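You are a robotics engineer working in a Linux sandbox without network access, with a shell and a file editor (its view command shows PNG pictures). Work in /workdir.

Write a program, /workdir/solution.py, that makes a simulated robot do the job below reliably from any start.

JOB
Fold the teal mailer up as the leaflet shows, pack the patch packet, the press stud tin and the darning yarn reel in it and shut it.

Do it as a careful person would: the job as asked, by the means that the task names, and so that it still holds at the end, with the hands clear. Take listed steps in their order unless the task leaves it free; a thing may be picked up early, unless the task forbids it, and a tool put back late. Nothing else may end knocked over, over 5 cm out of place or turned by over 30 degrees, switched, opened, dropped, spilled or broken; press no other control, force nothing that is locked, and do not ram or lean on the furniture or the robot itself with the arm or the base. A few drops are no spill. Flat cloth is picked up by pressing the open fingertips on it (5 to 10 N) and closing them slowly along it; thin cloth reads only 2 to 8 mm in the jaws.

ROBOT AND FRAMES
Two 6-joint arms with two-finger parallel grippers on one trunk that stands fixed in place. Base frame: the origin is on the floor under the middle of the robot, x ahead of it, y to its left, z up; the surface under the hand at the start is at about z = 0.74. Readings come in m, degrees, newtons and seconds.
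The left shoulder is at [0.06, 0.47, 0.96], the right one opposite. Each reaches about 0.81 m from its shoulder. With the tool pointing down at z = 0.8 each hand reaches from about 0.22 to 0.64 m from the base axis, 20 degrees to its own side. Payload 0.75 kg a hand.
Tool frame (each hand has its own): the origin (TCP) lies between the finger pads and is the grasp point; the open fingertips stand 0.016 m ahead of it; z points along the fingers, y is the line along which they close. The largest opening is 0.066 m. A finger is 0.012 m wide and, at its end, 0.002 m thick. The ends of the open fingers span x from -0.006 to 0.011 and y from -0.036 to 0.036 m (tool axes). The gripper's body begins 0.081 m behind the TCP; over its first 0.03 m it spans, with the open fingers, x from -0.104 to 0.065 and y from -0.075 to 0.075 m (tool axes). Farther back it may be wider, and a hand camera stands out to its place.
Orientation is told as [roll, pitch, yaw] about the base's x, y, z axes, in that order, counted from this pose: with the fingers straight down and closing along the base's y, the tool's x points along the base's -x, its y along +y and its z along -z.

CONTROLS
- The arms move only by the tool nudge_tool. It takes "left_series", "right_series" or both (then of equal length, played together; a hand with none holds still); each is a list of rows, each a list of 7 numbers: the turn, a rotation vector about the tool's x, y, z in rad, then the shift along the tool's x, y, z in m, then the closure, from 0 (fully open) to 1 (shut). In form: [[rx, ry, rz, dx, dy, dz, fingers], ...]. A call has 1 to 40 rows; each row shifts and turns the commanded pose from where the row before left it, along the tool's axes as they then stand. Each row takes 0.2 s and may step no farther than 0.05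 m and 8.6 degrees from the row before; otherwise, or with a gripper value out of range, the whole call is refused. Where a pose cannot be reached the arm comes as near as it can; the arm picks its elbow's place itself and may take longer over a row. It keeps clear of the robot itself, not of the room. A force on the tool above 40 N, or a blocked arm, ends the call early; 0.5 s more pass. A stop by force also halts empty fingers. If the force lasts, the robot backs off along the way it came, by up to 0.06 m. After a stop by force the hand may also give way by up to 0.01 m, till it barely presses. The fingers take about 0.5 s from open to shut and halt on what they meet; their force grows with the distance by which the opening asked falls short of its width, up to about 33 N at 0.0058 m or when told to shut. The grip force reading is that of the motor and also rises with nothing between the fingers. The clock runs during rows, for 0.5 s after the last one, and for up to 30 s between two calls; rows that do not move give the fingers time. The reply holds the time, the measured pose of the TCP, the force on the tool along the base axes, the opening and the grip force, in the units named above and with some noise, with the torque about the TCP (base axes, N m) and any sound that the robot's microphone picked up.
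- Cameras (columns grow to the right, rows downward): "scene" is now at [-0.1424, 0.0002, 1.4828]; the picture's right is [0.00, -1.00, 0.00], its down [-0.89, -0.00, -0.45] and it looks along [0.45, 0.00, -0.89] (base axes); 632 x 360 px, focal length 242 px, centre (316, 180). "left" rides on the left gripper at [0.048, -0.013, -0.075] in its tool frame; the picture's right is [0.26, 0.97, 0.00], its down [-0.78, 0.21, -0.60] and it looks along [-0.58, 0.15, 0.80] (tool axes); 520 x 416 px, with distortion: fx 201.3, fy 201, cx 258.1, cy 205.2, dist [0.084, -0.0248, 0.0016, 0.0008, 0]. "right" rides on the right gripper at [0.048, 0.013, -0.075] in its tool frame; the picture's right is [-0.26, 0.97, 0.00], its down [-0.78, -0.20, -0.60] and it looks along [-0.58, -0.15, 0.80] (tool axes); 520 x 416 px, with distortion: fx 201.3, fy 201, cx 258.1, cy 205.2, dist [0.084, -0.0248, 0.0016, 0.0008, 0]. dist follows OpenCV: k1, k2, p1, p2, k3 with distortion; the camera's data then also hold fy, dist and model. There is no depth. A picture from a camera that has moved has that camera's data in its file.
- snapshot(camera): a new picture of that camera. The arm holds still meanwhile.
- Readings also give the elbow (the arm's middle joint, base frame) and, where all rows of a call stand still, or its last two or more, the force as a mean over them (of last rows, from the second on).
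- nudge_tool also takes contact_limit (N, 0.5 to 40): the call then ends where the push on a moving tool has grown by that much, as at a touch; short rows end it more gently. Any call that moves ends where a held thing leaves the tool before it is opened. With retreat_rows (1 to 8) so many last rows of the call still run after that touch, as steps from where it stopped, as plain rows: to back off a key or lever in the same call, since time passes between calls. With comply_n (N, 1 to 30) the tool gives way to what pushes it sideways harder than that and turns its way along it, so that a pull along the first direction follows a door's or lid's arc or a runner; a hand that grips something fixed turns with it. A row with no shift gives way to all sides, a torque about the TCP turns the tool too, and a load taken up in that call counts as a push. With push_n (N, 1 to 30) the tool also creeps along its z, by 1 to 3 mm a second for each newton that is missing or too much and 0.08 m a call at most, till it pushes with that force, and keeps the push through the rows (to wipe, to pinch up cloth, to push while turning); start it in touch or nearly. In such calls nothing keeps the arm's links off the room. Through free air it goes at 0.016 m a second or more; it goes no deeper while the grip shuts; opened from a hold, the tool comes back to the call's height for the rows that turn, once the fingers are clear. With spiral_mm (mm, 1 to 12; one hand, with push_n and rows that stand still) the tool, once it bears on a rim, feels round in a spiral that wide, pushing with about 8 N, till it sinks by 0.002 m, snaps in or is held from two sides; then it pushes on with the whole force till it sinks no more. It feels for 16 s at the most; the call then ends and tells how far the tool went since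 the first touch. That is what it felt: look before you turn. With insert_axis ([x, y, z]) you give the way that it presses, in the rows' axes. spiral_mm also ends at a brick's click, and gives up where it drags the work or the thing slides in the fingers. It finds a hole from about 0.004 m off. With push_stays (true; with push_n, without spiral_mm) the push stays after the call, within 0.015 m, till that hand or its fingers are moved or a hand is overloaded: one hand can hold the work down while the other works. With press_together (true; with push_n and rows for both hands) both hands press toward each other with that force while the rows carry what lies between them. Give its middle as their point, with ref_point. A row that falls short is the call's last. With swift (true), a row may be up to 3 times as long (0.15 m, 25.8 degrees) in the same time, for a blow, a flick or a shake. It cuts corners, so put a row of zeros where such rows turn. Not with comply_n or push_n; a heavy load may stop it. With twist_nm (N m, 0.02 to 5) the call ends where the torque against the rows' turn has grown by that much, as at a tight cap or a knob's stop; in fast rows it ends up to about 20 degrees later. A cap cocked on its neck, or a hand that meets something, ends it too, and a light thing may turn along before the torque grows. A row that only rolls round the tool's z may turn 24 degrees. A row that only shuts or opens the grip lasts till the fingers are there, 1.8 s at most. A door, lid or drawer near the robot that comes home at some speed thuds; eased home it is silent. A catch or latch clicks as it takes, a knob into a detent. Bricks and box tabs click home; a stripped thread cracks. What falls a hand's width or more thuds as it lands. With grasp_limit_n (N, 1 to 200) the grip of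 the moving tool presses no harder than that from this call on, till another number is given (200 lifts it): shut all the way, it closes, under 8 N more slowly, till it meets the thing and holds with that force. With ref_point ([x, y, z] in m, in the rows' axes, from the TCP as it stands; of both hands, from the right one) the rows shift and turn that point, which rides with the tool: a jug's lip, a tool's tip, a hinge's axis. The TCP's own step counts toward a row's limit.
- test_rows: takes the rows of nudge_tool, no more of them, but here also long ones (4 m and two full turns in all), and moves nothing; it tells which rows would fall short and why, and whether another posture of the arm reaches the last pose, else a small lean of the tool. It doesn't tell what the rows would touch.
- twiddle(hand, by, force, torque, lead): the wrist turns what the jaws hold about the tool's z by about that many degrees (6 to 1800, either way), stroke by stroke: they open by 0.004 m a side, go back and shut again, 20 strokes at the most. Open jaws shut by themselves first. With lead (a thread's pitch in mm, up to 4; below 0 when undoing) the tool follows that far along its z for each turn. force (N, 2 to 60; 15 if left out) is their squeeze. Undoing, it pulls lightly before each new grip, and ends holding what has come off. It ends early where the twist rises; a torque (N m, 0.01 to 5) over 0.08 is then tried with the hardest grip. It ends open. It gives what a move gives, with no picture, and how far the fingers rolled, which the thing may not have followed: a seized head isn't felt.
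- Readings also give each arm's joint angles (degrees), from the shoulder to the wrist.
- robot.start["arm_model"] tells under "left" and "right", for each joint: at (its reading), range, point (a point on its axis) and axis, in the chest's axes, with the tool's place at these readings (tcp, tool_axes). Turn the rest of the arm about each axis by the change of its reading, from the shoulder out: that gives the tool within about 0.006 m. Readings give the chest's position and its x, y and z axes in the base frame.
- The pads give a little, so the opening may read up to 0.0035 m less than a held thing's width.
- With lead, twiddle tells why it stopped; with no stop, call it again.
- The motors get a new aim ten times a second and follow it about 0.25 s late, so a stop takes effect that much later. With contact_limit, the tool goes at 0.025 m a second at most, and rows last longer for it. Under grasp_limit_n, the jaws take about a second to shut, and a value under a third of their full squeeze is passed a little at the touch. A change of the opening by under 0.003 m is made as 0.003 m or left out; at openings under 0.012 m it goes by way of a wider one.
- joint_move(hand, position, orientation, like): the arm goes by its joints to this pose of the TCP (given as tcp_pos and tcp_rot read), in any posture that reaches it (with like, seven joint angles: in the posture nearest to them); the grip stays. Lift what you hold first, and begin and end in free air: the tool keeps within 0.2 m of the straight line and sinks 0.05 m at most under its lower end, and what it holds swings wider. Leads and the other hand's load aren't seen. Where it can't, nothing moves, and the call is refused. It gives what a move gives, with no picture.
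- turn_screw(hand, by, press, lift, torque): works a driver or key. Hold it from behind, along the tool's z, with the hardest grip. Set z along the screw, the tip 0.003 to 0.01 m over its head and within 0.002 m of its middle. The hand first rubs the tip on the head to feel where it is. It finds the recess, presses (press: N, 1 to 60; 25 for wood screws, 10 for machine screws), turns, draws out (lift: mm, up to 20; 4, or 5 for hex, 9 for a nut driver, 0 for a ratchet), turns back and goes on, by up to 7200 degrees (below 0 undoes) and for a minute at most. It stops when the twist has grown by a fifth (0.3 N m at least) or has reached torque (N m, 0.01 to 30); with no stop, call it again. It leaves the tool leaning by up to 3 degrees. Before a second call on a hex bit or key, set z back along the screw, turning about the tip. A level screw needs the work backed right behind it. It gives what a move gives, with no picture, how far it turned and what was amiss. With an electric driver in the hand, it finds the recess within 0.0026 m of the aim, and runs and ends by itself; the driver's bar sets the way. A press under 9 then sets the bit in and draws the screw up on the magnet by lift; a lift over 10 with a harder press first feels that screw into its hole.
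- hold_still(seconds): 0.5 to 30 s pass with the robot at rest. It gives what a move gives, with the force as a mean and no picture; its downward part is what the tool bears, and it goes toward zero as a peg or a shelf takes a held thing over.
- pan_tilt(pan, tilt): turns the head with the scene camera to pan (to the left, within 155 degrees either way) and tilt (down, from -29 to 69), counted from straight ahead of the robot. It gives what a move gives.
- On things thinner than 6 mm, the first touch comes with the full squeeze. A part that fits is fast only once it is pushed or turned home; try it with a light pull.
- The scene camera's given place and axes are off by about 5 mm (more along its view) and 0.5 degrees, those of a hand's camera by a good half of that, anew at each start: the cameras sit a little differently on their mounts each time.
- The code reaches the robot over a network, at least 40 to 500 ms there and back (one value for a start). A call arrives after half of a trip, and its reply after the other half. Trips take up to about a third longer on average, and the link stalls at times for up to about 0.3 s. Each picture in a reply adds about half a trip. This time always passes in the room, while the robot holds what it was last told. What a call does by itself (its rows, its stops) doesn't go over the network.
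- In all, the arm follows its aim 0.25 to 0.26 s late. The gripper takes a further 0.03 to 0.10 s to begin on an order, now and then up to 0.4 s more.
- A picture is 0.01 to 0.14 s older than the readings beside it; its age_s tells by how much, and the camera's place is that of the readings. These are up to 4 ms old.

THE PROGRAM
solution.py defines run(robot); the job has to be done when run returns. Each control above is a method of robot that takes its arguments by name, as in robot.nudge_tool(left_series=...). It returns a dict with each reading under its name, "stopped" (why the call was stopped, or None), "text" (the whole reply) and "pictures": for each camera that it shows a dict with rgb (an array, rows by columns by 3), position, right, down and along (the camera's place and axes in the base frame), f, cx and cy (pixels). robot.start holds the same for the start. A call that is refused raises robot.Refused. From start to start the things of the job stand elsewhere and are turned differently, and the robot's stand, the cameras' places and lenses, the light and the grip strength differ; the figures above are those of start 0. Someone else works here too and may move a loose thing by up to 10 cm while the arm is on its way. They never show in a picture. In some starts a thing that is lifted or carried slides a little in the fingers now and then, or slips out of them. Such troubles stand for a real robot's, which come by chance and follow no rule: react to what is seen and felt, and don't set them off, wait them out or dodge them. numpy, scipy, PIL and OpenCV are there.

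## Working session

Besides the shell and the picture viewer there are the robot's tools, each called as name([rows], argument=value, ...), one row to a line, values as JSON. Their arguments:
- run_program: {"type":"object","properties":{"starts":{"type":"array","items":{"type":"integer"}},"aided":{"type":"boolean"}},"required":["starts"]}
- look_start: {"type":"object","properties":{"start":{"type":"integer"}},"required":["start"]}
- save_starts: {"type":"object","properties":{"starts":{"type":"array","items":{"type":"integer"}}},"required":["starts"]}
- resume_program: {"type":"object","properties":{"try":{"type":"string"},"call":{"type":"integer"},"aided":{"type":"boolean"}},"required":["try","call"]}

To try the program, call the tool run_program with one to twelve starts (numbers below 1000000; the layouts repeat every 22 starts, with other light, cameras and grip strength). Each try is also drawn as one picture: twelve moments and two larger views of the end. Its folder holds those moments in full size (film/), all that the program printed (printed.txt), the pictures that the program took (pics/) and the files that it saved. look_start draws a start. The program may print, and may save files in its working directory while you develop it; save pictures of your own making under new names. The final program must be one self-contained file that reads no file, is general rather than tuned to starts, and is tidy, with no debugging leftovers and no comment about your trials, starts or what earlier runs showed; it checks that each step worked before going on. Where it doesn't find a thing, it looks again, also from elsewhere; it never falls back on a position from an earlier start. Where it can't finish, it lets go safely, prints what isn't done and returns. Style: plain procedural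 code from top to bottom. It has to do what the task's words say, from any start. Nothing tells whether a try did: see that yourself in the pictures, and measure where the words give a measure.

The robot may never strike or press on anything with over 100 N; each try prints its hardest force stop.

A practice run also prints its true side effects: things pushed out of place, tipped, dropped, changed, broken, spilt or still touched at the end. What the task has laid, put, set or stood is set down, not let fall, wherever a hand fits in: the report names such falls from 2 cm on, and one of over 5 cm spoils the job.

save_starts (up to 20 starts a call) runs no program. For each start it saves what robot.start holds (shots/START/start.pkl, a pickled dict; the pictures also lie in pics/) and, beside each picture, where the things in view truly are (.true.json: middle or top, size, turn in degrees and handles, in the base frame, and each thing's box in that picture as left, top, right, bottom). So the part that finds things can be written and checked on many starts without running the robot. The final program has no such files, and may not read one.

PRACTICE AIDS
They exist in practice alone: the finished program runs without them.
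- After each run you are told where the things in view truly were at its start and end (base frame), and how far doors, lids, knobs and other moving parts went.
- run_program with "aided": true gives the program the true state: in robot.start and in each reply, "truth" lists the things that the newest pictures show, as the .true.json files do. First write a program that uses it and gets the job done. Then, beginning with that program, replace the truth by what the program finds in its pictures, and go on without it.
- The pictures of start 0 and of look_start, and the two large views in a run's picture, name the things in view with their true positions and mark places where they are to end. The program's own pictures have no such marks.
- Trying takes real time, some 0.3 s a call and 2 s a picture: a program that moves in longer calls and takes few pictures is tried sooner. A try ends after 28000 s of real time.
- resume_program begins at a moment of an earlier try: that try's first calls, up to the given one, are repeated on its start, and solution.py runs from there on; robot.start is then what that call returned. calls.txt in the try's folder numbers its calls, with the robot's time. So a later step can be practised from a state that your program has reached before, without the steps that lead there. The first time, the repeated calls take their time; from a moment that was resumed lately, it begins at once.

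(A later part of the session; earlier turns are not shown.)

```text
truly, parts that move: teal mailer left front ear turns from 90 (shut) to 0 (open) degrees: -0 at the start, -0 to 165.8 on the way, 89.5 at the end; teal mailer left outer wall turns from 90 (shut) to 0 (open) degrees: -0 at the start, -1.3 to 90.3 on the way, 89.5 at the end; teal mailer left wall top turns from 90 (shut) to 0 (open) degrees: 0 at the start, 0 to 98.8 on the way, 84 at the end; teal mailer front wall turns from 90 (shut) to 0 (open) degrees: 0 at the start, -3.2 to 91.4 on the way, 89.3 at the end; teal mailer left inner wall turns from 90 (shut) to 0 (open) degrees: 0 at the start, 0 to 109.1 on the way, 95.2 at the end; teal mailer left back ear turns from 90 (shut) to 0 (open) degrees: 0 at the start, -27.8 to 162.8 on the way, 89.5 at the end; teal mailer right back ear turns from 90 (shut) to 0 (open) degrees: 0 at the start, -13.1 to 161.9 on the way, 89.5 at the end; teal mailer back wall turns from 90 (shut) to 0 (open) degrees: -0 at the start, -0.4 to 143.7 on the way, 91.1 at the end
Trouble: the right hand lost its grip
The mailer is folded, packed and shut.

start 69: the program ran to its end; ended at 779 s after 353 calls; force stops 0; side effects: none; picture: runs/069_start69/film.png
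truly, at the start (base frame, m): teal mailer middle [0.329, -0.014, 0.741], turned -96.0 degrees; patch packet middle [0.472, 0.223, 0.749], turned -27.0 degrees; teal mailer inside top [0.333, -0.014, 0.743], turned -96.0 degrees; press stud tin middle [0.417, -0.222, 0.75], turned -58.0 degrees; darning yarn reel middle [0.59, -0.176, 0.755], turned -101.0 degrees; teal mailer left outer wall middle [0.343, 0.108, 0.741], turned to -0.0 degrees (shut 90.0, open 0.0); teal mailer left wall top middle [0.346, 0.14, 0.741], turned to 0.0 degrees (shut 90.0, open 0.0); teal mailer left inner wall middle [0.35, 0.172, 0.741], turned to 0.0 degrees (shut 90.0, open 0.0); teal mailer left front ear middle [0.261, 0.108, 0.741], turned to -0.0 degrees (shut 90.0, open 0.0); teal mailer left back ear middle [0.423, 0.09, 0.741], turned to 0.0 degrees (shut 90.0, open 0.0); teal mailer front wall middle [0.247, -0.004, 0.741], turned to -0.0 degrees (shut 90.0, open 0.0); teal mailer back wall middle [0.412, -0.023, 0.741], turned to -0.0 degrees (shut 90.0, open 0.0); teal mailer right inner wall middle [0.309, -0.199, 0.741], turned to 0.0 degrees (shut 90.0, open 0.0); teal mailer right wall top middle [0.312, -0.168, 0.741], turned to 0.0 degrees (shut 90.0, open 0.0); teal mailer right back ear middle [0.398, -0.136, 0.741], turned to 0.0 degrees (shut 90.0, open 0.0); teal mailer left lid wing middle [0.505, 0.071, 0.741], turned to 0.0 degrees (shut 90.0, open 0.0)
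truly, at the end (base frame, m): teal mailer middle [0.377, -0.002, 0.741], turned -91.0 degrees; teal mailer left wall top middle [0.378, 0.088, 0.799], turned to 92.7 degrees (shut 90.0, open 0.0); teal mailer right wall top middle [0.375, -0.092, 0.799], turned to 93.2 degrees (shut 90.0, open 0.0); teal mailer left outer wall middle [0.378, 0.092, 0.771], turned to 89.5 degrees (shut 90.0, open 0.0); teal mailer right outer wall middle [0.375, -0.095, 0.771], turned to 89.5 degrees (shut 90.0, open 0.0); teal mailer left inner wall middle [0.378, 0.085, 0.771], turned to 86.5 degrees (shut 90.0, open 0.0); teal mailer left lid wing middle [0.379, 0.079, 0.776], turned to 93.5 degrees (shut 90.0, open 0.0); teal mailer right inner wall middle [0.375, -0.088, 0.771], turned to 86.1 degrees (shut 90.0, open 0.0); teal mailer right lid wing middle [0.376, -0.082, 0.776], turned to 95.9 degrees (shut 90.0, open 0.0); teal mailer lid middle [0.377, -0.002, 0.797], turned to 91.5 degrees (shut 90.0, open 0.0); teal mailer back wall middle [0.43, -0.003, 0.771], turned to 91.1 degrees (shut 90.0, open 0.0); teal mailer tuck flap middle [0.325, -0.001, 0.769], turned to 88.1 degrees (shut 90.0, open 0.0); teal mailer front wall middle [0.322, -0.001, 0.77], turned to 89.3 degrees (shut 90.0, open 0.0); mailer leaflet middle [0.768, 0.044, 0.873], turned -92.0 degrees
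truly, parts that move: teal mailer left outer wall turns from 90 (shut) to 0 (open) degrees: -0 at the start, -1.3 to 90.2 on the way, 89.5 at the end; teal mailer left wall top turns from 90 (shut) to 0 (open) degrees: 0 at the start, 0 to 98.7 on the way, 92.7 at the end; teal mailer left inner wall turns from 90 (shut) to 0 (open) degrees: 0 at the start, 0 to 107.3 on the way, 86.5 at the end; teal mailer left front ear turns from 90 (shut) to 0 (open) degrees: -0 at the start, -0 to 161.6 on the way, 89.5 at the end; teal mailer left back ear turns from 90 (shut) to 0 (open) degrees: 0 at the start, -29.8 to 161.7 on the way, 89.5 at the end; teal mailer front wall turns from 90 (shut) to 0 (open) degrees: -0 at the start, -3.6 to 90.9 on the way, 89.3 at the end; teal mailer back wall turns from 90 (shut) to 0 (open) degrees: -0 at the start, -0.5 to 146.3 on the way, 91.1 at the end; teal mailer right inner wall turns from 90 (shut) to 0 (open) degrees: 0 at the start, 0 to 108.6 on the way, 86.1 at the end
The mailer is folded, packed and shut.

start 70: the program ran to its end; ended at 596 s after 344 calls; force stops 0; side effects: none; picture: runs/069_start70/film.png
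truly, at the start (base frame, m): teal mailer middle [0.355, -0.04, 0.741], turned -57.0 degrees; patch packet middle [0.396, 0.232, 0.749], turned -19.0 degrees; teal mailer inside top [0.359, -0.037, 0.743], turned -57.0 degrees; press stud tin middle [0.302, -0.26, 0.75], turned -53.0 degrees; darning yarn reel middle [0.446, -0.346, 0.755], turned -65.0 degrees; teal mailer left back ear middle [0.362, 0.1, 0.741], turned to 0.0 degrees (shut 90.0, open 0.0); teal mailer left outer wall middle [0.289, 0.063, 0.741], turned to -0.0 degrees (shut 90.0, open 0.0); teal mailer left wall top middle [0.271, 0.09, 0.741], turned to 0.0 degrees (shut 90.0, open 0.0); teal mailer left inner wall middle [0.254, 0.117, 0.741], turned to 0.0 degrees (shut 90.0, open 0.0); teal mailer left lid wing middle [0.438, 0.137, 0.741], turned to 0.0 degrees (shut 90.0, open 0.0); teal mailer right front ear middle [0.349, -0.179, 0.741], turned to -0.0 degrees (shut 90.0, open 0.0); teal mailer back wall middle [0.425, 0.006, 0.741], turned to -0.0 degrees (shut 90.0, open 0.0); teal mailer right inner wall middle [0.457, -0.196, 0.741], turned to 0.0 degrees (shut 90.0, open 0.0); teal mailer right wall top middle [0.44, -0.169, 0.741], turned to 0.0 degrees (shut 90.0, open 0.0); teal mailer right outer wall middle [0.422, -0.142, 0.741], turned to -0.0 degrees (shut 90.0, open 0.0); teal mailer left front ear middle [0.225, 0.011, 0.741], turned to -0.0 degrees (shut 90.0, open 0.0)
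truly, at the end (base frame, m): teal mailer middle [0.378, 0.003, 0.741], turned -94.0 degrees; teal mailer left wall top middle [0.385, 0.093, 0.799], turned to 92.2 degrees (shut 90.0, open 0.0); teal mailer right wall top middle [0.372, -0.087, 0.799], turned to 93.6 degrees (shut 90.0, open 0.0); teal mailer left outer wall middle [0.385, 0.097, 0.771], turned to 89.5 degrees (shut 90.0, open 0.0); teal mailer left inner wall middle [0.385, 0.09, 0.771], turned to 87.1 degrees (shut 90.0, open 0.0); teal mailer left lid wing middle [0.385, 0.083, 0.776], turned to 94.7 degrees (shut 90.0, open 0.0); teal mailer right outer wall middle [0.372, -0.09, 0.771], turned to 89.5 degrees (shut 90.0, open 0.0); teal mailer right inner wall middle [0.372, -0.083, 0.771], turned to 85.7 degrees (shut 90.0, open 0.0); teal mailer right lid wing middle [0.374, -0.077, 0.776], turned to 94.2 degrees (shut 90.0, open 0.0); teal mailer lid middle [0.379, 0.003, 0.797], turned to 91.5 degrees (shut 90.0, open 0.0); teal mailer back wall middle [0.432, 0.0, 0.771], turned to 91.1 degrees (shut 90.0, open 0.0); teal mailer tuck flap middle [0.327, 0.007, 0.769], turned to 88.1 degrees (shut 90.0, open 0.0); teal mailer front wall middle [0.324, 0.007, 0.77], turned to 89.4 degrees (shut 90.0, open 0.0); mailer leaflet middle [0.816, -0.089, 0.873], turned -91.0 degrees
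truly, parts that move: teal mailer left back ear turns from 90 (shut) to 0 (open) degrees: 0 at the start, -25.8 to 162.2 on the way, 89.5 at the end; teal mailer left outer wall turns from 90 (shut) to 0 (open) degrees: -0 at the start, -1.2 to 90.2 on the way, 89.5 at the end; teal mailer left wall top turns from 90 (shut) to 0 (open) degrees: 0 at the start, 0 to 98.8 on the way, 92.2 at the end; teal mailer left inner wall turns from 90 (shut) to 0 (open) degrees: 0 at the start, 0 to 107.9 on the way, 87.1 at the end; teal mailer left lid wing turns from 90 (shut) to 0 (open) degrees: 0 at the start, 0 to 163.4 on the way, 94.7 at the end; teal mailer right front ear turns from 90 (shut) to 0 (open) degrees: -0 at the start, -0.3 to 159.9 on the way, 89.5 at the end; teal mailer back wall turns from 90 (shut) to 0 (open) degrees: -0 at the start, -0.7 to 142.2 on the way, 91.1 at the end; teal mailer right inner wall turns from 90 (shut) to 0 (open) degrees: 0 at the start, 0 to 109.6 on the way, 85.7 at the end
The mailer is folded, packed and shut.

start 71: the program ran to its end; ended at 709 s after 350 calls; force stops 0; side effects: none; picture: runs/069_start71/film.png
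truly, at the start (base frame, m): teal mailer middle [0.362, 0.029, 0.741], turned -122.0 degrees; patch packet middle [0.477, 0.318, 0.749], turned -39.0 degrees; teal mailer inside top [0.365, 0.027, 0.743], turned -122.0 degrees; press stud tin middle [0.335, -0.216, 0.75], turned -78.0 degrees; darning yarn reel middle [0.495, -0.253, 0.755], turned -122.0 degrees; teal mailer left front ear middle [0.353, 0.169, 0.741], turned to -0.0 degrees (shut 90.0, open 0.0); teal mailer left wall top middle [0.444, 0.161, 0.741], turned to 0.0 degrees (shut 90.0, open 0.0); teal mailer left outer wall middle [0.427, 0.133, 0.741], turned to -0.0 degrees (shut 90.0, open 0.0); teal mailer left inner wall middle [0.461, 0.187, 0.741], turned to 0.0 degrees (shut 90.0, open 0.0); teal mailer front wall middle [0.292, 0.073, 0.741], turned to 0.0 degrees (shut 90.0, open 0.0); teal mailer left back ear middle [0.491, 0.082, 0.741], turned to 0.0 degrees (shut 90.0, open 0.0); teal mailer right inner wall middle [0.263, -0.129, 0.741], turned to 0.0 degrees (shut 90.0, open 0.0); teal mailer right wall top middle [0.28, -0.102, 0.741], turned to 0.0 degrees (shut 90.0, open 0.0); teal mailer right outer wall middle [0.297, -0.074, 0.741], turned to -0.0 degrees (shut 90.0, open 0.0); teal mailer right front ear middle [0.232, -0.023, 0.741], turned to -0.0 degrees (shut 90.0, open 0.0); teal mailer right back ear middle [0.371, -0.11, 0.741], turned to 0.0 degrees (shut 90.0, open 0.0)
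truly, at the end (base frame, m): teal mailer middle [0.371, 0.001, 0.741], turned -94.0 degrees; teal mailer left wall top middle [0.378, 0.091, 0.8], turned to 88.8 degrees (shut 90.0, open 0.0); teal mailer right wall top middle [0.364, -0.089, 0.799], turned to 94.2 degrees (shut 90.0, open 0.0); teal mailer left outer wall middle [0.378, 0.094, 0.771], turned to 89.5 degrees (shut 90.0, open 0.0); teal mailer left inner wall middle [0.378, 0.087, 0.771], turned to 90.5 degrees (shut 90.0, open 0.0); teal mailer left lid wing middle [0.378, 0.08, 0.776], turned to 96.8 degrees (shut 90.0, open 0.0); teal mailer right outer wall middle [0.364, -0.092, 0.771], turned to 89.5 degrees (shut 90.0, open 0.0); teal mailer right inner wall middle [0.364, -0.085, 0.771], turned to 85.1 degrees (shut 90.0, open 0.0); teal mailer right lid wing middle [0.366, -0.079, 0.776], turned to 94.1 degrees (shut 90.0, open 0.0); teal mailer lid middle [0.372, 0.001, 0.797], turned to 91.5 degrees (shut 90.0, open 0.0); teal mailer back wall middle [0.424, -0.003, 0.771], turned to 91.1 degrees (shut 90.0, open 0.0); teal mailer tuck flap middle [0.32, 0.005, 0.769], turned to 88.1 degrees (shut 90.0, open 0.0); teal mailer front wall middle [0.317, 0.005, 0.77], turned to 89.3 degrees (shut 90.0, open 0.0)
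truly, parts that move: teal mailer left front ear turns from 90 (shut) to 0 (open) degrees: -0 at the start, -0 to 163.2 on the way, 89.5 at the end; teal mailer left wall top turns from 90 (shut) to 0 (open) degrees: 0 at the start, 0 to 98.8 on the way, 88.8 at the end; teal mailer left outer wall turns from 90 (shut) to 0 (open) degrees: -0 at the start, -1.2 to 90.3 on the way, 89.5 at the end; teal mailer left inner wall turns from 90 (shut) to 0 (open) degrees: 0 at the start, 0 to 107.4 on the way, 90.5 at the end; teal mailer front wall turns from 90 (shut) to 0 (open) degrees: 0 at the start, -3.1 to 90.7 on the way, 89.3 at the end; teal mailer left back ear turns from 90 (shut) to 0 (open) degrees: 0 at the start, -28.9 to 163.4 on the way, 89.5 at the end; teal mailer right inner wall turns from 90 (shut) to 0 (open) degrees: 0 at the start, 0 to 109.7 on the way, 85.1 at the end; teal mailer right wall top turns from 90 (shut) to 0 (open) degrees: 0 at the start, 0 to 98.4 on the way, 94.2 at the end
Trouble: the left front ear does not stay folded
The mailer is folded, packed and shut.

start 72: the program ran to its end; ended at 662 s after 329 calls; force stops 0; side effects: none; picture: runs/069_start72/film.png
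truly, at the start (base frame, m): teal mailer middle [0.371, -0.022, 0.741], turned -92.0 degrees; patch packet middle [0.523, 0.274, 0.749], turned 18.0 degrees; teal mailer inside top [0.375, -0.022, 0.743], turned -92.0 degrees; press stud tin middle [0.378, -0.311, 0.75], turned -125.0 degrees; darning yarn reel middle [0.505, -0.221, 0.755], turned -123.0 degrees; teal mailer left front ear middle [0.293, 0.094, 0.741], turned to -0.0 degrees (shut 90.0, open 0.0); teal mailer left outer wall middle [0.375, 0.101, 0.741], turned to -0.0 degrees (shut 90.0, open 0.0); teal mailer left wall top middle [0.376, 0.133, 0.741], turned to 0.0 degrees (shut 90.0, open 0.0); teal mailer left inner wall middle [0.377, 0.165, 0.741], turned to 0.0 degrees (shut 90.0, open 0.0); teal mailer right inner wall middle [0.365, -0.208, 0.741], turned to 0.0 degrees (shut 90.0, open 0.0); teal mailer right wall top middle [0.366, -0.177, 0.741], turned to 0.0 degrees (shut 90.0, open 0.0); teal mailer left back ear middle [0.456, 0.089, 0.741], turned to 0.0 degrees (shut 90.0, open 0.0); teal mailer right back ear middle [0.449, -0.138, 0.741], turned to 0.0 degrees (shut 90.0, open 0.0); teal mailer front wall middle [0.288, -0.019, 0.741], turned to 0.0 degrees (shut 90.0, open 0.0); teal mailer right outer wall middle [0.367, -0.144, 0.741], turned to -0.0 degrees (shut 90.0, open 0.0); teal mailer right lid wing middle [0.533, -0.13, 0.741], turned to 0.0 degrees (shut 90.0, open 0.0)
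truly, at the end (base frame, m): teal mailer middle [0.376, 0.0, 0.741], turned -92.0 degrees; teal mailer right wall top middle [0.374, -0.09, 0.8], turned to 90.3 degrees (shut 90.0, open 0.0); teal mailer left wall top middle [0.379, 0.09, 0.8], turned to 87.5 degrees (shut 90.0, open 0.0); teal mailer right outer wall middle [0.374, -0.094, 0.771], turned to 89.5 degrees (shut 90.0, open 0.0); teal mailer right inner wall middle [0.374, -0.087, 0.771], turned to 89.0 degrees (shut 90.0, open 0.0); teal mailer left outer wall middle [0.379, 0.093, 0.771], turned to 89.5 degrees (shut 90.0, open 0.0); teal mailer right lid wing middle [0.375, -0.08, 0.776], turned to 96.7 degrees (shut 90.0, open 0.0); teal mailer left inner wall middle [0.379, 0.086, 0.771], turned to 91.8 degrees (shut 90.0, open 0.0); teal mailer left lid wing middle [0.379, 0.08, 0.776], turned to 94.7 degrees (shut 90.0, open 0.0); teal mailer lid middle [0.377, 0.0, 0.797], turned to 91.3 degrees (shut 90.0, open 0.0); teal mailer back wall middle [0.43, -0.002, 0.771], turned to 91.2 degrees (shut 90.0, open 0.0); teal mailer tuck flap middle [0.325, 0.001, 0.769], turned to 88.2 degrees (shut 90.0, open 0.0); teal mailer front wall middle [0.322, 0.001, 0.77], turned to 89.2 degrees (shut 90.0, open 0.0); mailer leaflet middle [0.803, 0.042, 0.873], turned -96.0 degrees
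truly, parts that move: teal mailer left front ear turns from 90 (shut) to 0 (open) degrees: -0 at the start, -0 to 165.5 on the way, 89.5 at the end; teal mailer left outer wall turns from 90 (shut) to 0 (open) degrees: -0 at the start, -1.1 to 90.3 on the way, 89.5 at the end; teal mailer left wall top turns from 90 (shut) to 0 (open) degrees: 0 at the start, 0 to 98.7 on the way, 87.5 at the end; teal mailer left inner wall turns from 90 (shut) to 0 (open) degrees: 0 at the start, 0 to 110.2 on the way, 91.8 at the end; teal mailer right inner wall turns from 90 (shut) to 0 (open) degrees: 0 at the start, 0 to 109.3 on the way, 89 at the end; teal mailer right wall top turns from 90 (shut) to 0 (open) degrees: 0 at the start, 0 to 98.4 on the way, 90.3 at the end; teal mailer left back ear turns from 90 (shut) to 0 (open) degrees: 0 at the start, -27.8 to 163.3 on the way, 89.5 at the end; teal mailer right back ear turns from 90 (shut) to 0 (open) degrees: 0 at the start, -13.1 to 161.6 on the way, 89.5 at the end
The mailer is folded, packed and shut.

start 73: the program ran to its end; ended at 625 s after 343 calls; force stops 0; side effects: none; picture: runs/069_start73/film.png
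truly, at the start (base frame, m): teal mailer middle [0.335, 0.022, 0.741], turned -109.0 degrees; patch packet middle [0.462, 0.277, 0.749], turned -20.0 degrees; teal mailer inside top [0.338, 0.021, 0.743], turned -109.0 degrees; press stud tin middle [0.37, -0.267, 0.75], turned -89.0 degrees; darning yarn reel middle [0.539, -0.222, 0.755], turned -57.0 degrees; teal mailer left wall top middle [0.386, 0.168, 0.741], turned to 0.0 degrees (shut 90.0, open 0.0); teal mailer left inner wall middle [0.396, 0.198, 0.741], turned to 0.0 degrees (shut 90.0, open 0.0); teal mailer left outer wall middle [0.375, 0.138, 0.741], turned to -0.0 degrees (shut 90.0, open 0.0); teal mailer left front ear middle [0.295, 0.156, 0.741], turned to -0.0 degrees (shut 90.0, open 0.0); teal mailer left back ear middle [0.449, 0.102, 0.741], turned to 0.0 degrees (shut 90.0, open 0.0); teal mailer right wall top middle [0.284, -0.124, 0.741], turned to 0.0 degrees (shut 90.0, open 0.0); teal mailer right inner wall middle [0.273, -0.154, 0.741], turned to 0.0 degrees (shut 90.0, open 0.0); teal mailer right outer wall middle [0.294, -0.094, 0.741], turned to -0.0 degrees (shut 90.0, open 0.0); teal mailer right back ear middle [0.374, -0.112, 0.741], turned to 0.0 degrees (shut 90.0, open 0.0); teal mailer front wall middle [0.257, 0.049, 0.741], turned to 0.0 degrees (shut 90.0, open 0.0); teal mailer back wall middle [0.413, -0.006, 0.741], turned to -0.0 degrees (shut 90.0, open 0.0)
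truly, at the end (base frame, m): teal mailer middle [0.373, -0.006, 0.741], turned -91.0 degrees; teal mailer right wall top middle [0.371, -0.096, 0.799], turned to 90.5 degrees (shut 90.0, open 0.0); teal mailer left wall top middle [0.375, 0.084, 0.799], turned to 92.5 degrees (shut 90.0, open 0.0); teal mailer right outer wall middle [0.371, -0.099, 0.771], turned to 89.5 degrees (shut 90.0, open 0.0); teal mailer left outer wall middle [0.375, 0.088, 0.771], turned to 89.5 degrees (shut 90.0, open 0.0); teal mailer right inner wall middle [0.371, -0.092, 0.771], turned to 88.8 degrees (shut 90.0, open 0.0); teal mailer left inner wall middle [0.375, 0.081, 0.771], turned to 86.8 degrees (shut 90.0, open 0.0); teal mailer right lid wing middle [0.372, -0.086, 0.776], turned to 95.1 degrees (shut 90.0, open 0.0); teal mailer left lid wing middle [0.376, 0.074, 0.776], turned to 95.0 degrees (shut 90.0, open 0.0); teal mailer lid middle [0.374, -0.006, 0.797], turned to 91.4 degrees (shut 90.0, open 0.0); teal mailer back wall middle [0.427, -0.007, 0.771], turned to 91.1 degrees (shut 90.0, open 0.0); teal mailer tuck flap middle [0.322, -0.005, 0.769], turned to 88.1 degrees (shut 90.0, open 0.0); teal mailer front wall middle [0.319, -0.005, 0.77], turned to 89.3 degrees (shut 90.0, open 0.0); mailer leaflet middle [0.788, 0.011, 0.873], turned -91.0 degrees
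truly, parts that move: teal mailer left wall top turns from 90 (shut) to 0 (open) degrees: 0 at the start, 0 to 98.8 on the way, 92.5 at the end; teal mailer left inner wall turns from 90 (shut) to 0 (open) degrees: 0 at the start, 0 to 109.6 on the way, 86.8 at the end; teal mailer left outer wall turns from 90 (shut) to 0 (open) degrees: -0 at the start, -1.2 to 90.2 on the way, 89.5 at the end; teal mailer left front ear turns from 90 (shut) to 0 (open) degrees: -0 at the start, -0 to 161.5 on the way, 89.5 at the end; teal mailer left back ear turns from 90 (shut) to 0 (open) degrees: 0 at the start, -30.7 to 162.5 on the way, 89.5 at the end; teal mailer right wall top turns from 90 (shut) to 0 (open) degrees: 0 at the start, 0 to 98.6 on the way, 90.5 at the end; teal mailer right inner wall turns from 90 (shut) to 0 (open) degrees: 0 at the start, 0 to 108.3 on the way, 88.8 at the end; teal mailer right outer wall turns from 90 (shut) to 0 (open) degrees: -0 at the start, -1.2 to 90.4 on the way, 89.5 at the end
The mailer is folded, packed and shut.

start 74: the program ran to its end; ended at 585 s after 333 calls; force stops 0; side effects: none; picture: runs/069_start74/film.png
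truly, at the start (base frame, m): teal mailer middle [0.389, -0.011, 0.741], turned -52.0 degrees; patch packet middle [0.399, 0.347, 0.749], turned -22.0 degrees; teal mailer inside top [0.392, -0.009, 0.743], turned -52.0 degrees; press stud tin middle [0.29, -0.32, 0.75], turned -102.0 degrees; darning yarn reel middle [0.448, -0.245, 0.755], turned -93.0 degrees; teal mailer left wall top middle [0.294, 0.111, 0.741], turned to 0.0 degrees (shut 90.0, open 0.0); teal mailer right front ear middle [0.393, -0.151, 0.741], turned to -0.0 degrees (shut 90.0, open 0.0); teal mailer left back ear middle [0.384, 0.129, 0.741], turned to 0.0 degrees (shut 90.0, open 0.0); teal mailer left outer wall middle [0.314, 0.086, 0.741], turned to -0.0 degrees (shut 90.0, open 0.0); teal mailer left inner wall middle [0.275, 0.137, 0.741], turned to 0.0 degrees (shut 90.0, open 0.0); teal mailer left lid wing middle [0.456, 0.171, 0.741], turned to 0.0 degrees (shut 90.0, open 0.0); teal mailer left front ear middle [0.255, 0.029, 0.741], turned to -0.0 degrees (shut 90.0, open 0.0); teal mailer right wall top middle [0.483, -0.134, 0.741], turned to 0.0 degrees (shut 90.0, open 0.0); teal mailer right outer wall middle [0.463, -0.108, 0.741], turned to -0.0 degrees (shut 90.0, open 0.0); teal mailer right inner wall middle [0.503, -0.159, 0.741], turned to 0.0 degrees (shut 90.0, open 0.0); teal mailer front wall middle [0.323, -0.062, 0.741], turned to 0.0 degrees (shut 90.0, open 0.0)
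truly, at the end (base frame, m): teal mailer middle [0.379, 0.002, 0.741], turned -93.0 degrees; teal mailer left wall top middle [0.384, 0.092, 0.8], turned to 88.3 degrees (shut 90.0, open 0.0); teal mailer right wall top middle [0.375, -0.088, 0.799], turned to 94.7 degrees (shut 90.0, open 0.0); teal mailer left outer wall middle [0.384, 0.096, 0.771], turned to 89.5 degrees (shut 90.0, open 0.0); teal mailer right outer wall middle [0.375, -0.091, 0.771], turned to 89.6 degrees (shut 90.0, open 0.0); teal mailer left inner wall middle [0.384, 0.088, 0.771], turned to 91.0 degrees (shut 90.0, open 0.0); teal mailer left lid wing middle [0.384, 0.082, 0.776], turned to 94.3 degrees (shut 90.0, open 0.0); teal mailer right inner wall middle [0.375, -0.084, 0.77], turned to 84.6 degrees (shut 90.0, open 0.0); teal mailer right lid wing middle [0.376, -0.078, 0.776], turned to 95.5 degrees (shut 90.0, open 0.0); teal mailer lid middle [0.38, 0.002, 0.797], turned to 91.5 degrees (shut 90.0, open 0.0); teal mailer back wall middle [0.433, 0.0, 0.771], turned to 91.1 degrees (shut 90.0, open 0.0); teal mailer tuck flap middle [0.328, 0.005, 0.769], turned to 88.1 degrees (shut 90.0, open 0.0); teal mailer front wall middle [0.325, 0.005, 0.77], turned to 89.3 degrees (shut 90.0, open 0.0); mailer leaflet middle [0.774, 0.062, 0.873], turned -91.0 degrees
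truly, parts that move: teal mailer left wall top turns from 90 (shut) to 0 (open) degrees: 0 at the start, 0 to 98.9 on the way, 88.3 at the end; teal mailer right front ear turns from 90 (shut) to 0 (open) degrees: -0 at the start, -1.7 to 162.9 on the way, 89.5 at the end; teal mailer left back ear turns from 90 (shut) to 0 (open) degrees: 0 at the start, -28.2 to 162.1 on the way, 89.5 at the end; teal mailer left outer wall turns from 90 (shut) to 0 (open) degrees: -0 at the start, -1.3 to 90.2 on the way, 89.5 at the end; teal mailer left inner wall turns from 90 (shut) to 0 (open) degrees: 0 at the start, 0 to 107.7 on the way, 91 at the end; teal mailer left lid wing turns from 90 (shut) to 0 (open) degrees: 0 at the start, 0 to 163.3 on the way, 94.3 at the end; teal mailer left front ear turns from 90 (shut) to 0 (open) degrees: -0 at the start, -0 to 162.1 on the way, 89.5 at the end; teal mailer right wall top turns from 90 (shut) to 0 (open) degrees: 0 at the start, 0 to 98.1 on the way, 94.7 at the end
The mailer is folded, packed and shut.

start 75: the program ran to its end; ended at 673 s after 352 calls; force stops 0; side effects: none; picture: runs/069_start75/film.png
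truly, at the start (base frame, m): teal mailer middle [0.392, -0.013, 0.741], turned -88.0 degrees; patch packet middle [0.471, 0.255, 0.749], turned 14.0 degrees; teal mailer inside top [0.396, -0.013, 0.743], turned -88.0 degrees; press stud tin middle [0.294, -0.229, 0.75], turned -127.0 degrees; darning yarn reel middle [0.562, -0.241, 0.755], turned -114.0 degrees; teal mailer right inner wall middle [0.398, -0.2, 0.741], turned to 0.0 degrees (shut 90.0, open 0.0); teal mailer right wall top middle [0.397, -0.168, 0.741], turned to 0.0 degrees (shut 90.0, open 0.0); teal mailer right outer wall middle [0.396, -0.136, 0.741], turned to -0.0 degrees (shut 90.0, open 0.0); teal mailer right front ear middle [0.314, -0.129, 0.741], turned to -0.0 degrees (shut 90.0, open 0.0); teal mailer left front ear middle [0.307, 0.098, 0.741], turned to -0.0 degrees (shut 90.0, open 0.0); teal mailer right back ear middle [0.477, -0.124, 0.741], turned to 0.0 degrees (shut 90.0, open 0.0); teal mailer left outer wall middle [0.388, 0.109, 0.741], turned to -0.0 degrees (shut 90.0, open 0.0); teal mailer left wall top middle [0.387, 0.141, 0.741], turned to 0.0 degrees (shut 90.0, open 0.0); teal mailer left inner wall middle [0.386, 0.173, 0.741], turned to 0.0 degrees (shut 90.0, open 0.0); teal mailer front wall middle [0.309, -0.016, 0.741], turned to 0.0 degrees (shut 90.0, open 0.0); teal mailer left back ear middle [0.47, 0.103, 0.741], turned to 0.0 degrees (shut 90.0, open 0.0)
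truly, at the end (base frame, m): teal mailer middle [0.383, 0.001, 0.741], turned -93.0 degrees; teal mailer left wall top middle [0.387, 0.091, 0.799], turned to 90.7 degrees (shut 90.0, open 0.0); teal mailer right wall top middle [0.378, -0.089, 0.8], turned to 88.1 degrees (shut 90.0, open 0.0); teal mailer left outer wall middle [0.388, 0.095, 0.771], turned to 89.5 degrees (shut 90.0, open 0.0); teal mailer right outer wall middle [0.378, -0.092, 0.771], turned to 89.5 degrees (shut 90.0, open 0.0); teal mailer left inner wall middle [0.387, 0.088, 0.771], turned to 88.6 degrees (shut 90.0, open 0.0); teal mailer left lid wing middle [0.388, 0.081, 0.776], turned to 96.3 degrees (shut 90.0, open 0.0); teal mailer right inner wall middle [0.379, -0.085, 0.771], turned to 91.2 degrees (shut 90.0, open 0.0); teal mailer right lid wing middle [0.38, -0.079, 0.776], turned to 95.1 degrees (shut 90.0, open 0.0); teal mailer lid middle [0.383, 0.001, 0.797], turned to 91.5 degrees (shut 90.0, open 0.0); teal mailer back wall middle [0.436, -0.001, 0.771], turned to 91.1 degrees (shut 90.0, open 0.0); teal mailer tuck flap middle [0.332, 0.004, 0.769], turned to 88.1 degrees (shut 90.0, open 0.0); teal mailer front wall middle [0.329, 0.004, 0.77], turned to 89.3 degrees (shut 90.0, open 0.0); mailer leaflet middle [0.782, -0.112, 0.873], turned -91.0 degrees
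truly, parts that move: teal mailer right inner wall turns from 90 (shut) to 0 (open) degrees: 0 at the start, 0 to 107.4 on the way, 91.2 at the end; teal mailer right wall top turns from 90 (shut) to 0 (open) degrees: 0 at the start, 0 to 98.5 on the way, 88.1 at the end; teal mailer right outer wall turns from 90 (shut) to 0 (open) degrees: -0 at the start, -1.3 to 90.4 on the way, 89.5 at the end; teal mailer right front ear turns from 90 (shut) to 0 (open) degrees: -0 at the start, -1.1 to 162.3 on the way, 89.5 at the end; teal mailer left front ear turns from 90 (shut) to 0 (open) degrees: -0 at the start, -0 to 161.1 on the way, 89.5 at the end; teal mailer right back ear turns from 90 (shut) to 0 (open) degrees: 0 at the start, -16.1 to 165.1 on the way, 89.5 at the end; teal mailer left outer wall turns from 90 (shut) to 0 (open) degrees: -0 at the start, -1.3 to 90.2 on the way, 89.5 at the end; teal mailer left wall top turns from 90 (shut) to 0 (open) degrees: 0 at the start, 0 to 98.6 on the way, 90.7 at the end
The mailer is folded, packed and shut.

start 76: the program ran to its end; ended at 638 s after 335 calls; force stops 0; side effects: none; picture: runs/069_start76/film.png
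truly, at the start (base frame, m): teal mailer middle [0.366, -0.017, 0.741], turned -94.0 degrees; patch packet middle [0.496, 0.297, 0.749], turned -14.0 degrees; teal mailer inside top [0.37, -0.017, 0.743], turned -94.0 degrees; press stud tin middle [0.38, -0.352, 0.75], turned -83.0 degrees; darning yarn reel middle [0.514, -0.235, 0.755], turned -62.0 degrees; teal mailer left outer wall middle [0.376, 0.105, 0.741], turned to -0.0 degrees (shut 90.0, open 0.0); teal mailer left front ear middle [0.294, 0.102, 0.741], turned to -0.0 degrees (shut 90.0, open 0.0); teal mailer left wall top middle [0.378, 0.137, 0.741], turned to 0.0 degrees (shut 90.0, open 0.0); teal mailer left inner wall middle [0.381, 0.169, 0.741], turned to 0.0 degrees (shut 90.0, open 0.0); teal mailer left back ear middle [0.457, 0.09, 0.741], turned to 0.0 degrees (shut 90.0, open 0.0); teal mailer front wall middle [0.284, -0.011, 0.741], turned to 0.0 degrees (shut 90.0, open 0.0); teal mailer back wall middle [0.449, -0.024, 0.741], turned to -0.0 degrees (shut 90.0, open 0.0); teal mailer left lid wing middle [0.539, 0.073, 0.741], turned to 0.0 degrees (shut 90.0, open 0.0); teal mailer right inner wall middle [0.352, -0.203, 0.741], turned to 0.0 degrees (shut 90.0, open 0.0); teal mailer right wall top middle [0.354, -0.172, 0.741], turned to 0.0 degrees (shut 90.0, open 0.0); teal mailer right outer wall middle [0.357, -0.139, 0.741], turned to -0.0 degrees (shut 90.0, open 0.0)
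truly, at the end (base frame, m): teal mailer middle [0.374, -0.004, 0.741], turned -92.0 degrees; teal mailer left wall top middle [0.377, 0.086, 0.799], turned to 93.9 degrees (shut 90.0, open 0.0); teal mailer right wall top middle [0.37, -0.095, 0.799], turned to 93.6 degrees (shut 90.0, open 0.0); teal mailer left outer wall middle [0.377, 0.089, 0.771], turned to 89.5 degrees (shut 90.0, open 0.0); teal mailer right outer wall middle [0.37, -0.098, 0.771], turned to 89.5 degrees (shut 90.0, open 0.0); teal mailer left inner wall middle [0.377, 0.082, 0.771], turned to 85.4 degrees (shut 90.0, open 0.0); teal mailer left lid wing middle [0.378, 0.075, 0.776], turned to 95.4 degrees (shut 90.0, open 0.0); teal mailer right inner wall middle [0.37, -0.091, 0.771], turned to 85.7 degrees (shut 90.0, open 0.0); teal mailer right lid wing middle [0.372, -0.085, 0.776], turned to 94.3 degrees (shut 90.0, open 0.0); teal mailer lid middle [0.374, -0.004, 0.797], turned to 91.5 degrees (shut 90.0, open 0.0); teal mailer back wall middle [0.427, -0.006, 0.771], turned to 91.1 degrees (shut 90.0, open 0.0); teal mailer tuck flap middle [0.322, -0.003, 0.769], turned to 88.1 degrees (shut 90.0, open 0.0); teal mailer front wall middle [0.319, -0.002, 0.77], turned to 89.3 degrees (shut 90.0, open 0.0); mailer leaflet middle [0.803, -0.091, 0.873], turned -87.0 degrees
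truly, parts that move: teal mailer left outer wall turns from 90 (shut) to 0 (open) degrees: -0 at the start, -1.3 to 90.4 on the way, 89.5 at the end; teal mailer left front ear turns from 90 (shut) to 0 (open) degrees: -0 at the start, -0 to 164.6 on the way, 89.5 at the end; teal mailer left wall top turns from 90 (shut) to 0 (open) degrees: 0 at the start, 0 to 98.9 on the way, 93.9 at the end; teal mailer left inner wall turns from 90 (shut) to 0 (open) degrees: 0 at the start, 0 to 102.6 on the way, 85.4 at the end; teal mailer left back ear turns from 90 (shut) to 0 (open) degrees: 0 at the start, -29.7 to 167.1 on the way, 89.5 at the end; teal mailer front wall turns from 90 (shut) to 0 (open) degrees: 0 at the start, -3 to 90.9 on the way, 89.3 at the end; teal mailer back wall turns from 90 (shut) to 0 (open) degrees: -0 at the start, -0.6 to 144.9 on the way, 91.1 at the end; teal mailer left lid wing turns from 90 (shut) to 0 (open) degrees: 0 at the start, 0 to 164.2 on the way, 95.4 at the end
The mailer is folded, packed and shut.

start 83: the program ran to its end; ended at 648 s after 345 calls; force stops 0; side effects: none; picture: runs/069_start83/film.png
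truly, at the start (base frame, m): teal mailer middle [0.37, -0.042, 0.741], turned -80.0 degrees; patch packet middle [0.534, 0.173, 0.749], turned -36.0 degrees; teal mailer inside top [0.374, -0.041, 0.743], turned -80.0 degrees; press stud tin middle [0.391, -0.327, 0.75], turned -79.0 degrees; darning yarn reel middle [0.517, -0.311, 0.755], turned -90.0 degrees; teal mailer right inner wall middle [0.403, -0.225, 0.741], turned to 0.0 degrees (shut 90.0, open 0.0); teal mailer right wall top middle [0.397, -0.194, 0.741], turned to 0.0 degrees (shut 90.0, open 0.0); teal mailer right front ear middle [0.31, -0.168, 0.741], turned to -0.0 degrees (shut 90.0, open 0.0); teal mailer right outer wall middle [0.392, -0.162, 0.741], turned to -0.0 degrees (shut 90.0, open 0.0); teal mailer left front ear middle [0.269, 0.056, 0.741], turned to -0.0 degrees (shut 90.0, open 0.0); teal mailer right back ear middle [0.47, -0.139, 0.741], turned to 0.0 degrees (shut 90.0, open 0.0); teal mailer left wall top middle [0.342, 0.111, 0.741], turned to 0.0 degrees (shut 90.0, open 0.0); teal mailer left outer wall middle [0.348, 0.079, 0.741], turned to -0.0 degrees (shut 90.0, open 0.0); teal mailer left inner wall middle [0.337, 0.142, 0.741], turned to 0.0 degrees (shut 90.0, open 0.0); teal mailer front wall middle [0.288, -0.056, 0.741], turned to 0.0 degrees (shut 90.0, open 0.0); teal mailer left back ear middle [0.43, 0.085, 0.741], turned to 0.0 degrees (shut 90.0, open 0.0)
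truly, at the end (base frame, m): teal mailer middle [0.378, 0.001, 0.741], turned -93.0 degrees; teal mailer left wall top middle [0.384, 0.091, 0.8], turned to 83.9 degrees (shut 90.0, open 0.0); teal mailer right wall top middle [0.373, -0.089, 0.799], turned to 93.7 degrees (shut 90.0, open 0.0); teal mailer left outer wall middle [0.384, 0.094, 0.771], turned to 89.5 degrees (shut 90.0, open 0.0); teal mailer right outer wall middle [0.373, -0.093, 0.771], turned to 89.5 degrees (shut 90.0, open 0.0); teal mailer left inner wall middle [0.383, 0.087, 0.772], turned to 95.4 degrees (shut 90.0, open 0.0); teal mailer right inner wall middle [0.373, -0.086, 0.771], turned to 85.6 degrees (shut 90.0, open 0.0); teal mailer right lid wing middle [0.374, -0.079, 0.776], turned to 96.1 degrees (shut 90.0, open 0.0); teal mailer lid middle [0.379, 0.001, 0.797], turned to 91.5 degrees (shut 90.0, open 0.0); teal mailer back wall middle [0.432, -0.002, 0.771], turned to 91.1 degrees (shut 90.0, open 0.0); teal mailer tuck flap middle [0.327, 0.004, 0.769], turned to 88.1 degrees (shut 90.0, open 0.0); teal mailer front wall middle [0.324, 0.004, 0.77], turned to 89.3 degrees (shut 90.0, open 0.0); mailer leaflet middle [0.784, 0.029, 0.873], turned -77.0 degrees
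truly, parts that move: teal mailer right inner wall turns from 90 (shut) to 0 (open) degrees: 0 at the start, 0 to 108.8 on the way, 85.6 at the end; teal mailer right wall top turns from 90 (shut) to 0 (open) degrees: 0 at the start, 0 to 98.2 on the way, 93.7 at the end; teal mailer right front ear turns from 90 (shut) to 0 (open) degrees: -0 at the start, -1.2 to 163.5 on the way, 89.5 at the end; teal mailer right outer wall turns from 90 (shut) to 0 (open) degrees: -0 at the start, -1.3 to 90.1 on the way, 89.5 at the end; teal mailer left front ear turns from 90 (shut) to 0 (open) degrees: -0 at the start, -0 to 163.9 on the way, 89.5 at the end; teal mailer right back ear turns from 90 (shut) to 0 (open) degrees: 0 at the start, -13.2 to 162.7 on the way, 89.5 at the end; teal mailer left wall top turns from 90 (shut) to 0 (open) degrees: 0 at the start, 0 to 98.8 on the way, 83.9 at the end; teal mailer left outer wall turns from 90 (shut) to 0 (open) degrees: -0 at the start, -1.3 to 90.3 on the way, 89.5 at the end
The mailer is folded, packed and shut.
```

```bash
cd /workdir && cmp solution.py final_069.py; cat pv.py; ls runs/069_start68/pics | grep png | tr '\n' ' ' | cut -c1-3000; echo; ls runs/069_start68; head -5 runs/069_start68/calls.txt | cut -c1-200
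```

```text
# python3 pv.py RUN picno... [c=] -> v/a.png (scene pictures are cropped to the work area and enlarged)
import sys,glob,cv2,numpy as np
d=glob.glob('/workdir/runs/'+sys.argv[1])[0]; c=4; ims=[]
for a in sys.argv[2:]:
    if a.startswith('c='): c=int(a[2:]); continue
    f=glob.glob(d+'/pics/%03d_*.png'%int(a))[0]; im=cv2.imread(f)
    im=cv2.resize(im[110:270,216:416],(400,320),interpolation=cv2.INTER_CUBIC) if 'scene' in f else cv2.resize(im[::-1,::-1],(400,320))
    cv2.putText(im,f.split('/')[-1][:-4],(4,16),0,0.55,(0,255,255),1); ims.append(im)
while len(ims)%c: ims.append(0*ims[0])
cv2.imwrite('/workdir/v/a.png',np.vstack([np.hstack(ims[i:i+c]) for i in range(0,len(ims),c)]))
000_left.png 000_right.png 000_scene.png 006_scene.png 008_left.png 011_left.png 013_left.png 015_left.png 018_left.png 020_left.png 023_left.png 025_left.png 028_left.png 032_right.png 035_right.png 037_right.png 039_right.png 042_right.png 044_right.png 047_right.png 049_right.png 052_right.png 055_scene.png 056_scene.png 057_scene.png 058_scene.png 059_scene.png 061_left.png 072_scene.png 074_right.png 085_scene.png 087_scene.png 088_left.png 089_right.png 094_scene.png 095_left.png 096_right.png 098_scene.png 099_left.png 100_right.png 102_scene.png 110_scene.png 111_left.png 113_scene.png 114_left.png 117_scene.png 118_left.png 123_scene.png 124_right.png 127_scene.png 128_right.png 146_scene.png 147_left.png 148_right.png 151_scene.png 152_left.png 155_scene.png 159_scene.png 161_scene.png 162_left.png 165_scene.png 169_scene.png 171_scene.png 172_left.png 174_scene.png 175_left.png 178_scene.png 179_left.png 184_scene.png 188_scene.png 190_scene.png 191_right.png 193_scene.png 197_scene.png 199_scene.png 200_right.png 203_scene.png 206_scene.png 216_scene.png 217_right.png 220_scene.png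 221_right.png 223_scene.png 224_right.png 227_scene.png 228_right.png 233_scene.png 243_scene.png 244_left.png 247_scene.png 248_left.png 251_scene.png 254_scene.png 255_scene.png 256_scene.png 258_left.png 263_scene.png 264_left.png 269_scene.png 270_scene.png 271_scene.png 272_scene.png 274_right.png 276_scene.png 278_right.png 294_scene.png 295_scene.png 296_scene.png 298_right.png 302_scene.png 303_right.png 308_scene.png 309_scene.png 310_scene.png 311_scene.png 313_right.png 318_scene.png 319_right.png 324_scene.png 325_scene.png 327_scene.png 328_left.png 329_right.png 333_scene.png 334_left.png 335_right.png 344_scene.png 345_left.png 346_right.png 347_scene.png 351_scene.png 352_left.png 353_right.png 355_scene.png 356_left.png 357_right.png 358_scene.png 361_scene.png 362_left.png 366_scene.png 367_left.png 374_scene.png 375_left.png 376_right.png 377_scene.png 393_scene.png 394_left.png 395_right.png 

calls.txt
film
film.png
pics
printed.txt
solution.py
1 0.8 s joint_move
2 1.6 s joint_move
3 4.6 s nudge_tool
4 5.8 s pan_tilt
5 6.0 s snapshot
```

```bash
cd /workdir && cat > contents.py <<'EOF'
# python3 contents.py RUNPREFIX -> v/a.png: for each start, the last scene picture before the lid is swung down and the last one of all
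import sys, glob, cv2, numpy as np
ims = []
for d in sorted(glob.glob('/workdir/runs/%s_start*' % sys.argv[1]), key=lambda d: int(d.split('start')[1])):
    sc = sorted(glob.glob(d + '/pics/*_scene.png'))
    for f in (sc[-2], sc[-1]):
        im = cv2.resize(cv2.imread(f)[130:240, 261:371], (210, 210), interpolation=cv2.INTER_CUBIC)
        cv2.putText(im, d.split('start')[1], (4, 16), 0, 0.6, (0, 255, 255), 2); ims.append(im)
while len(ims) % 6: ims.append(0 * ims[0])
cv2.imwrite('/workdir/v/a.png', np.vstack([np.hstack(ims[i:i + 6]) for i in range(0, len(ims), 6)]))
EOF
python3 pv.py 069_start68 272 274 276 278 294 295 296 298 && cp v/a.png v/b.png && python3 contents.py 069
```

```text
(no output)
```

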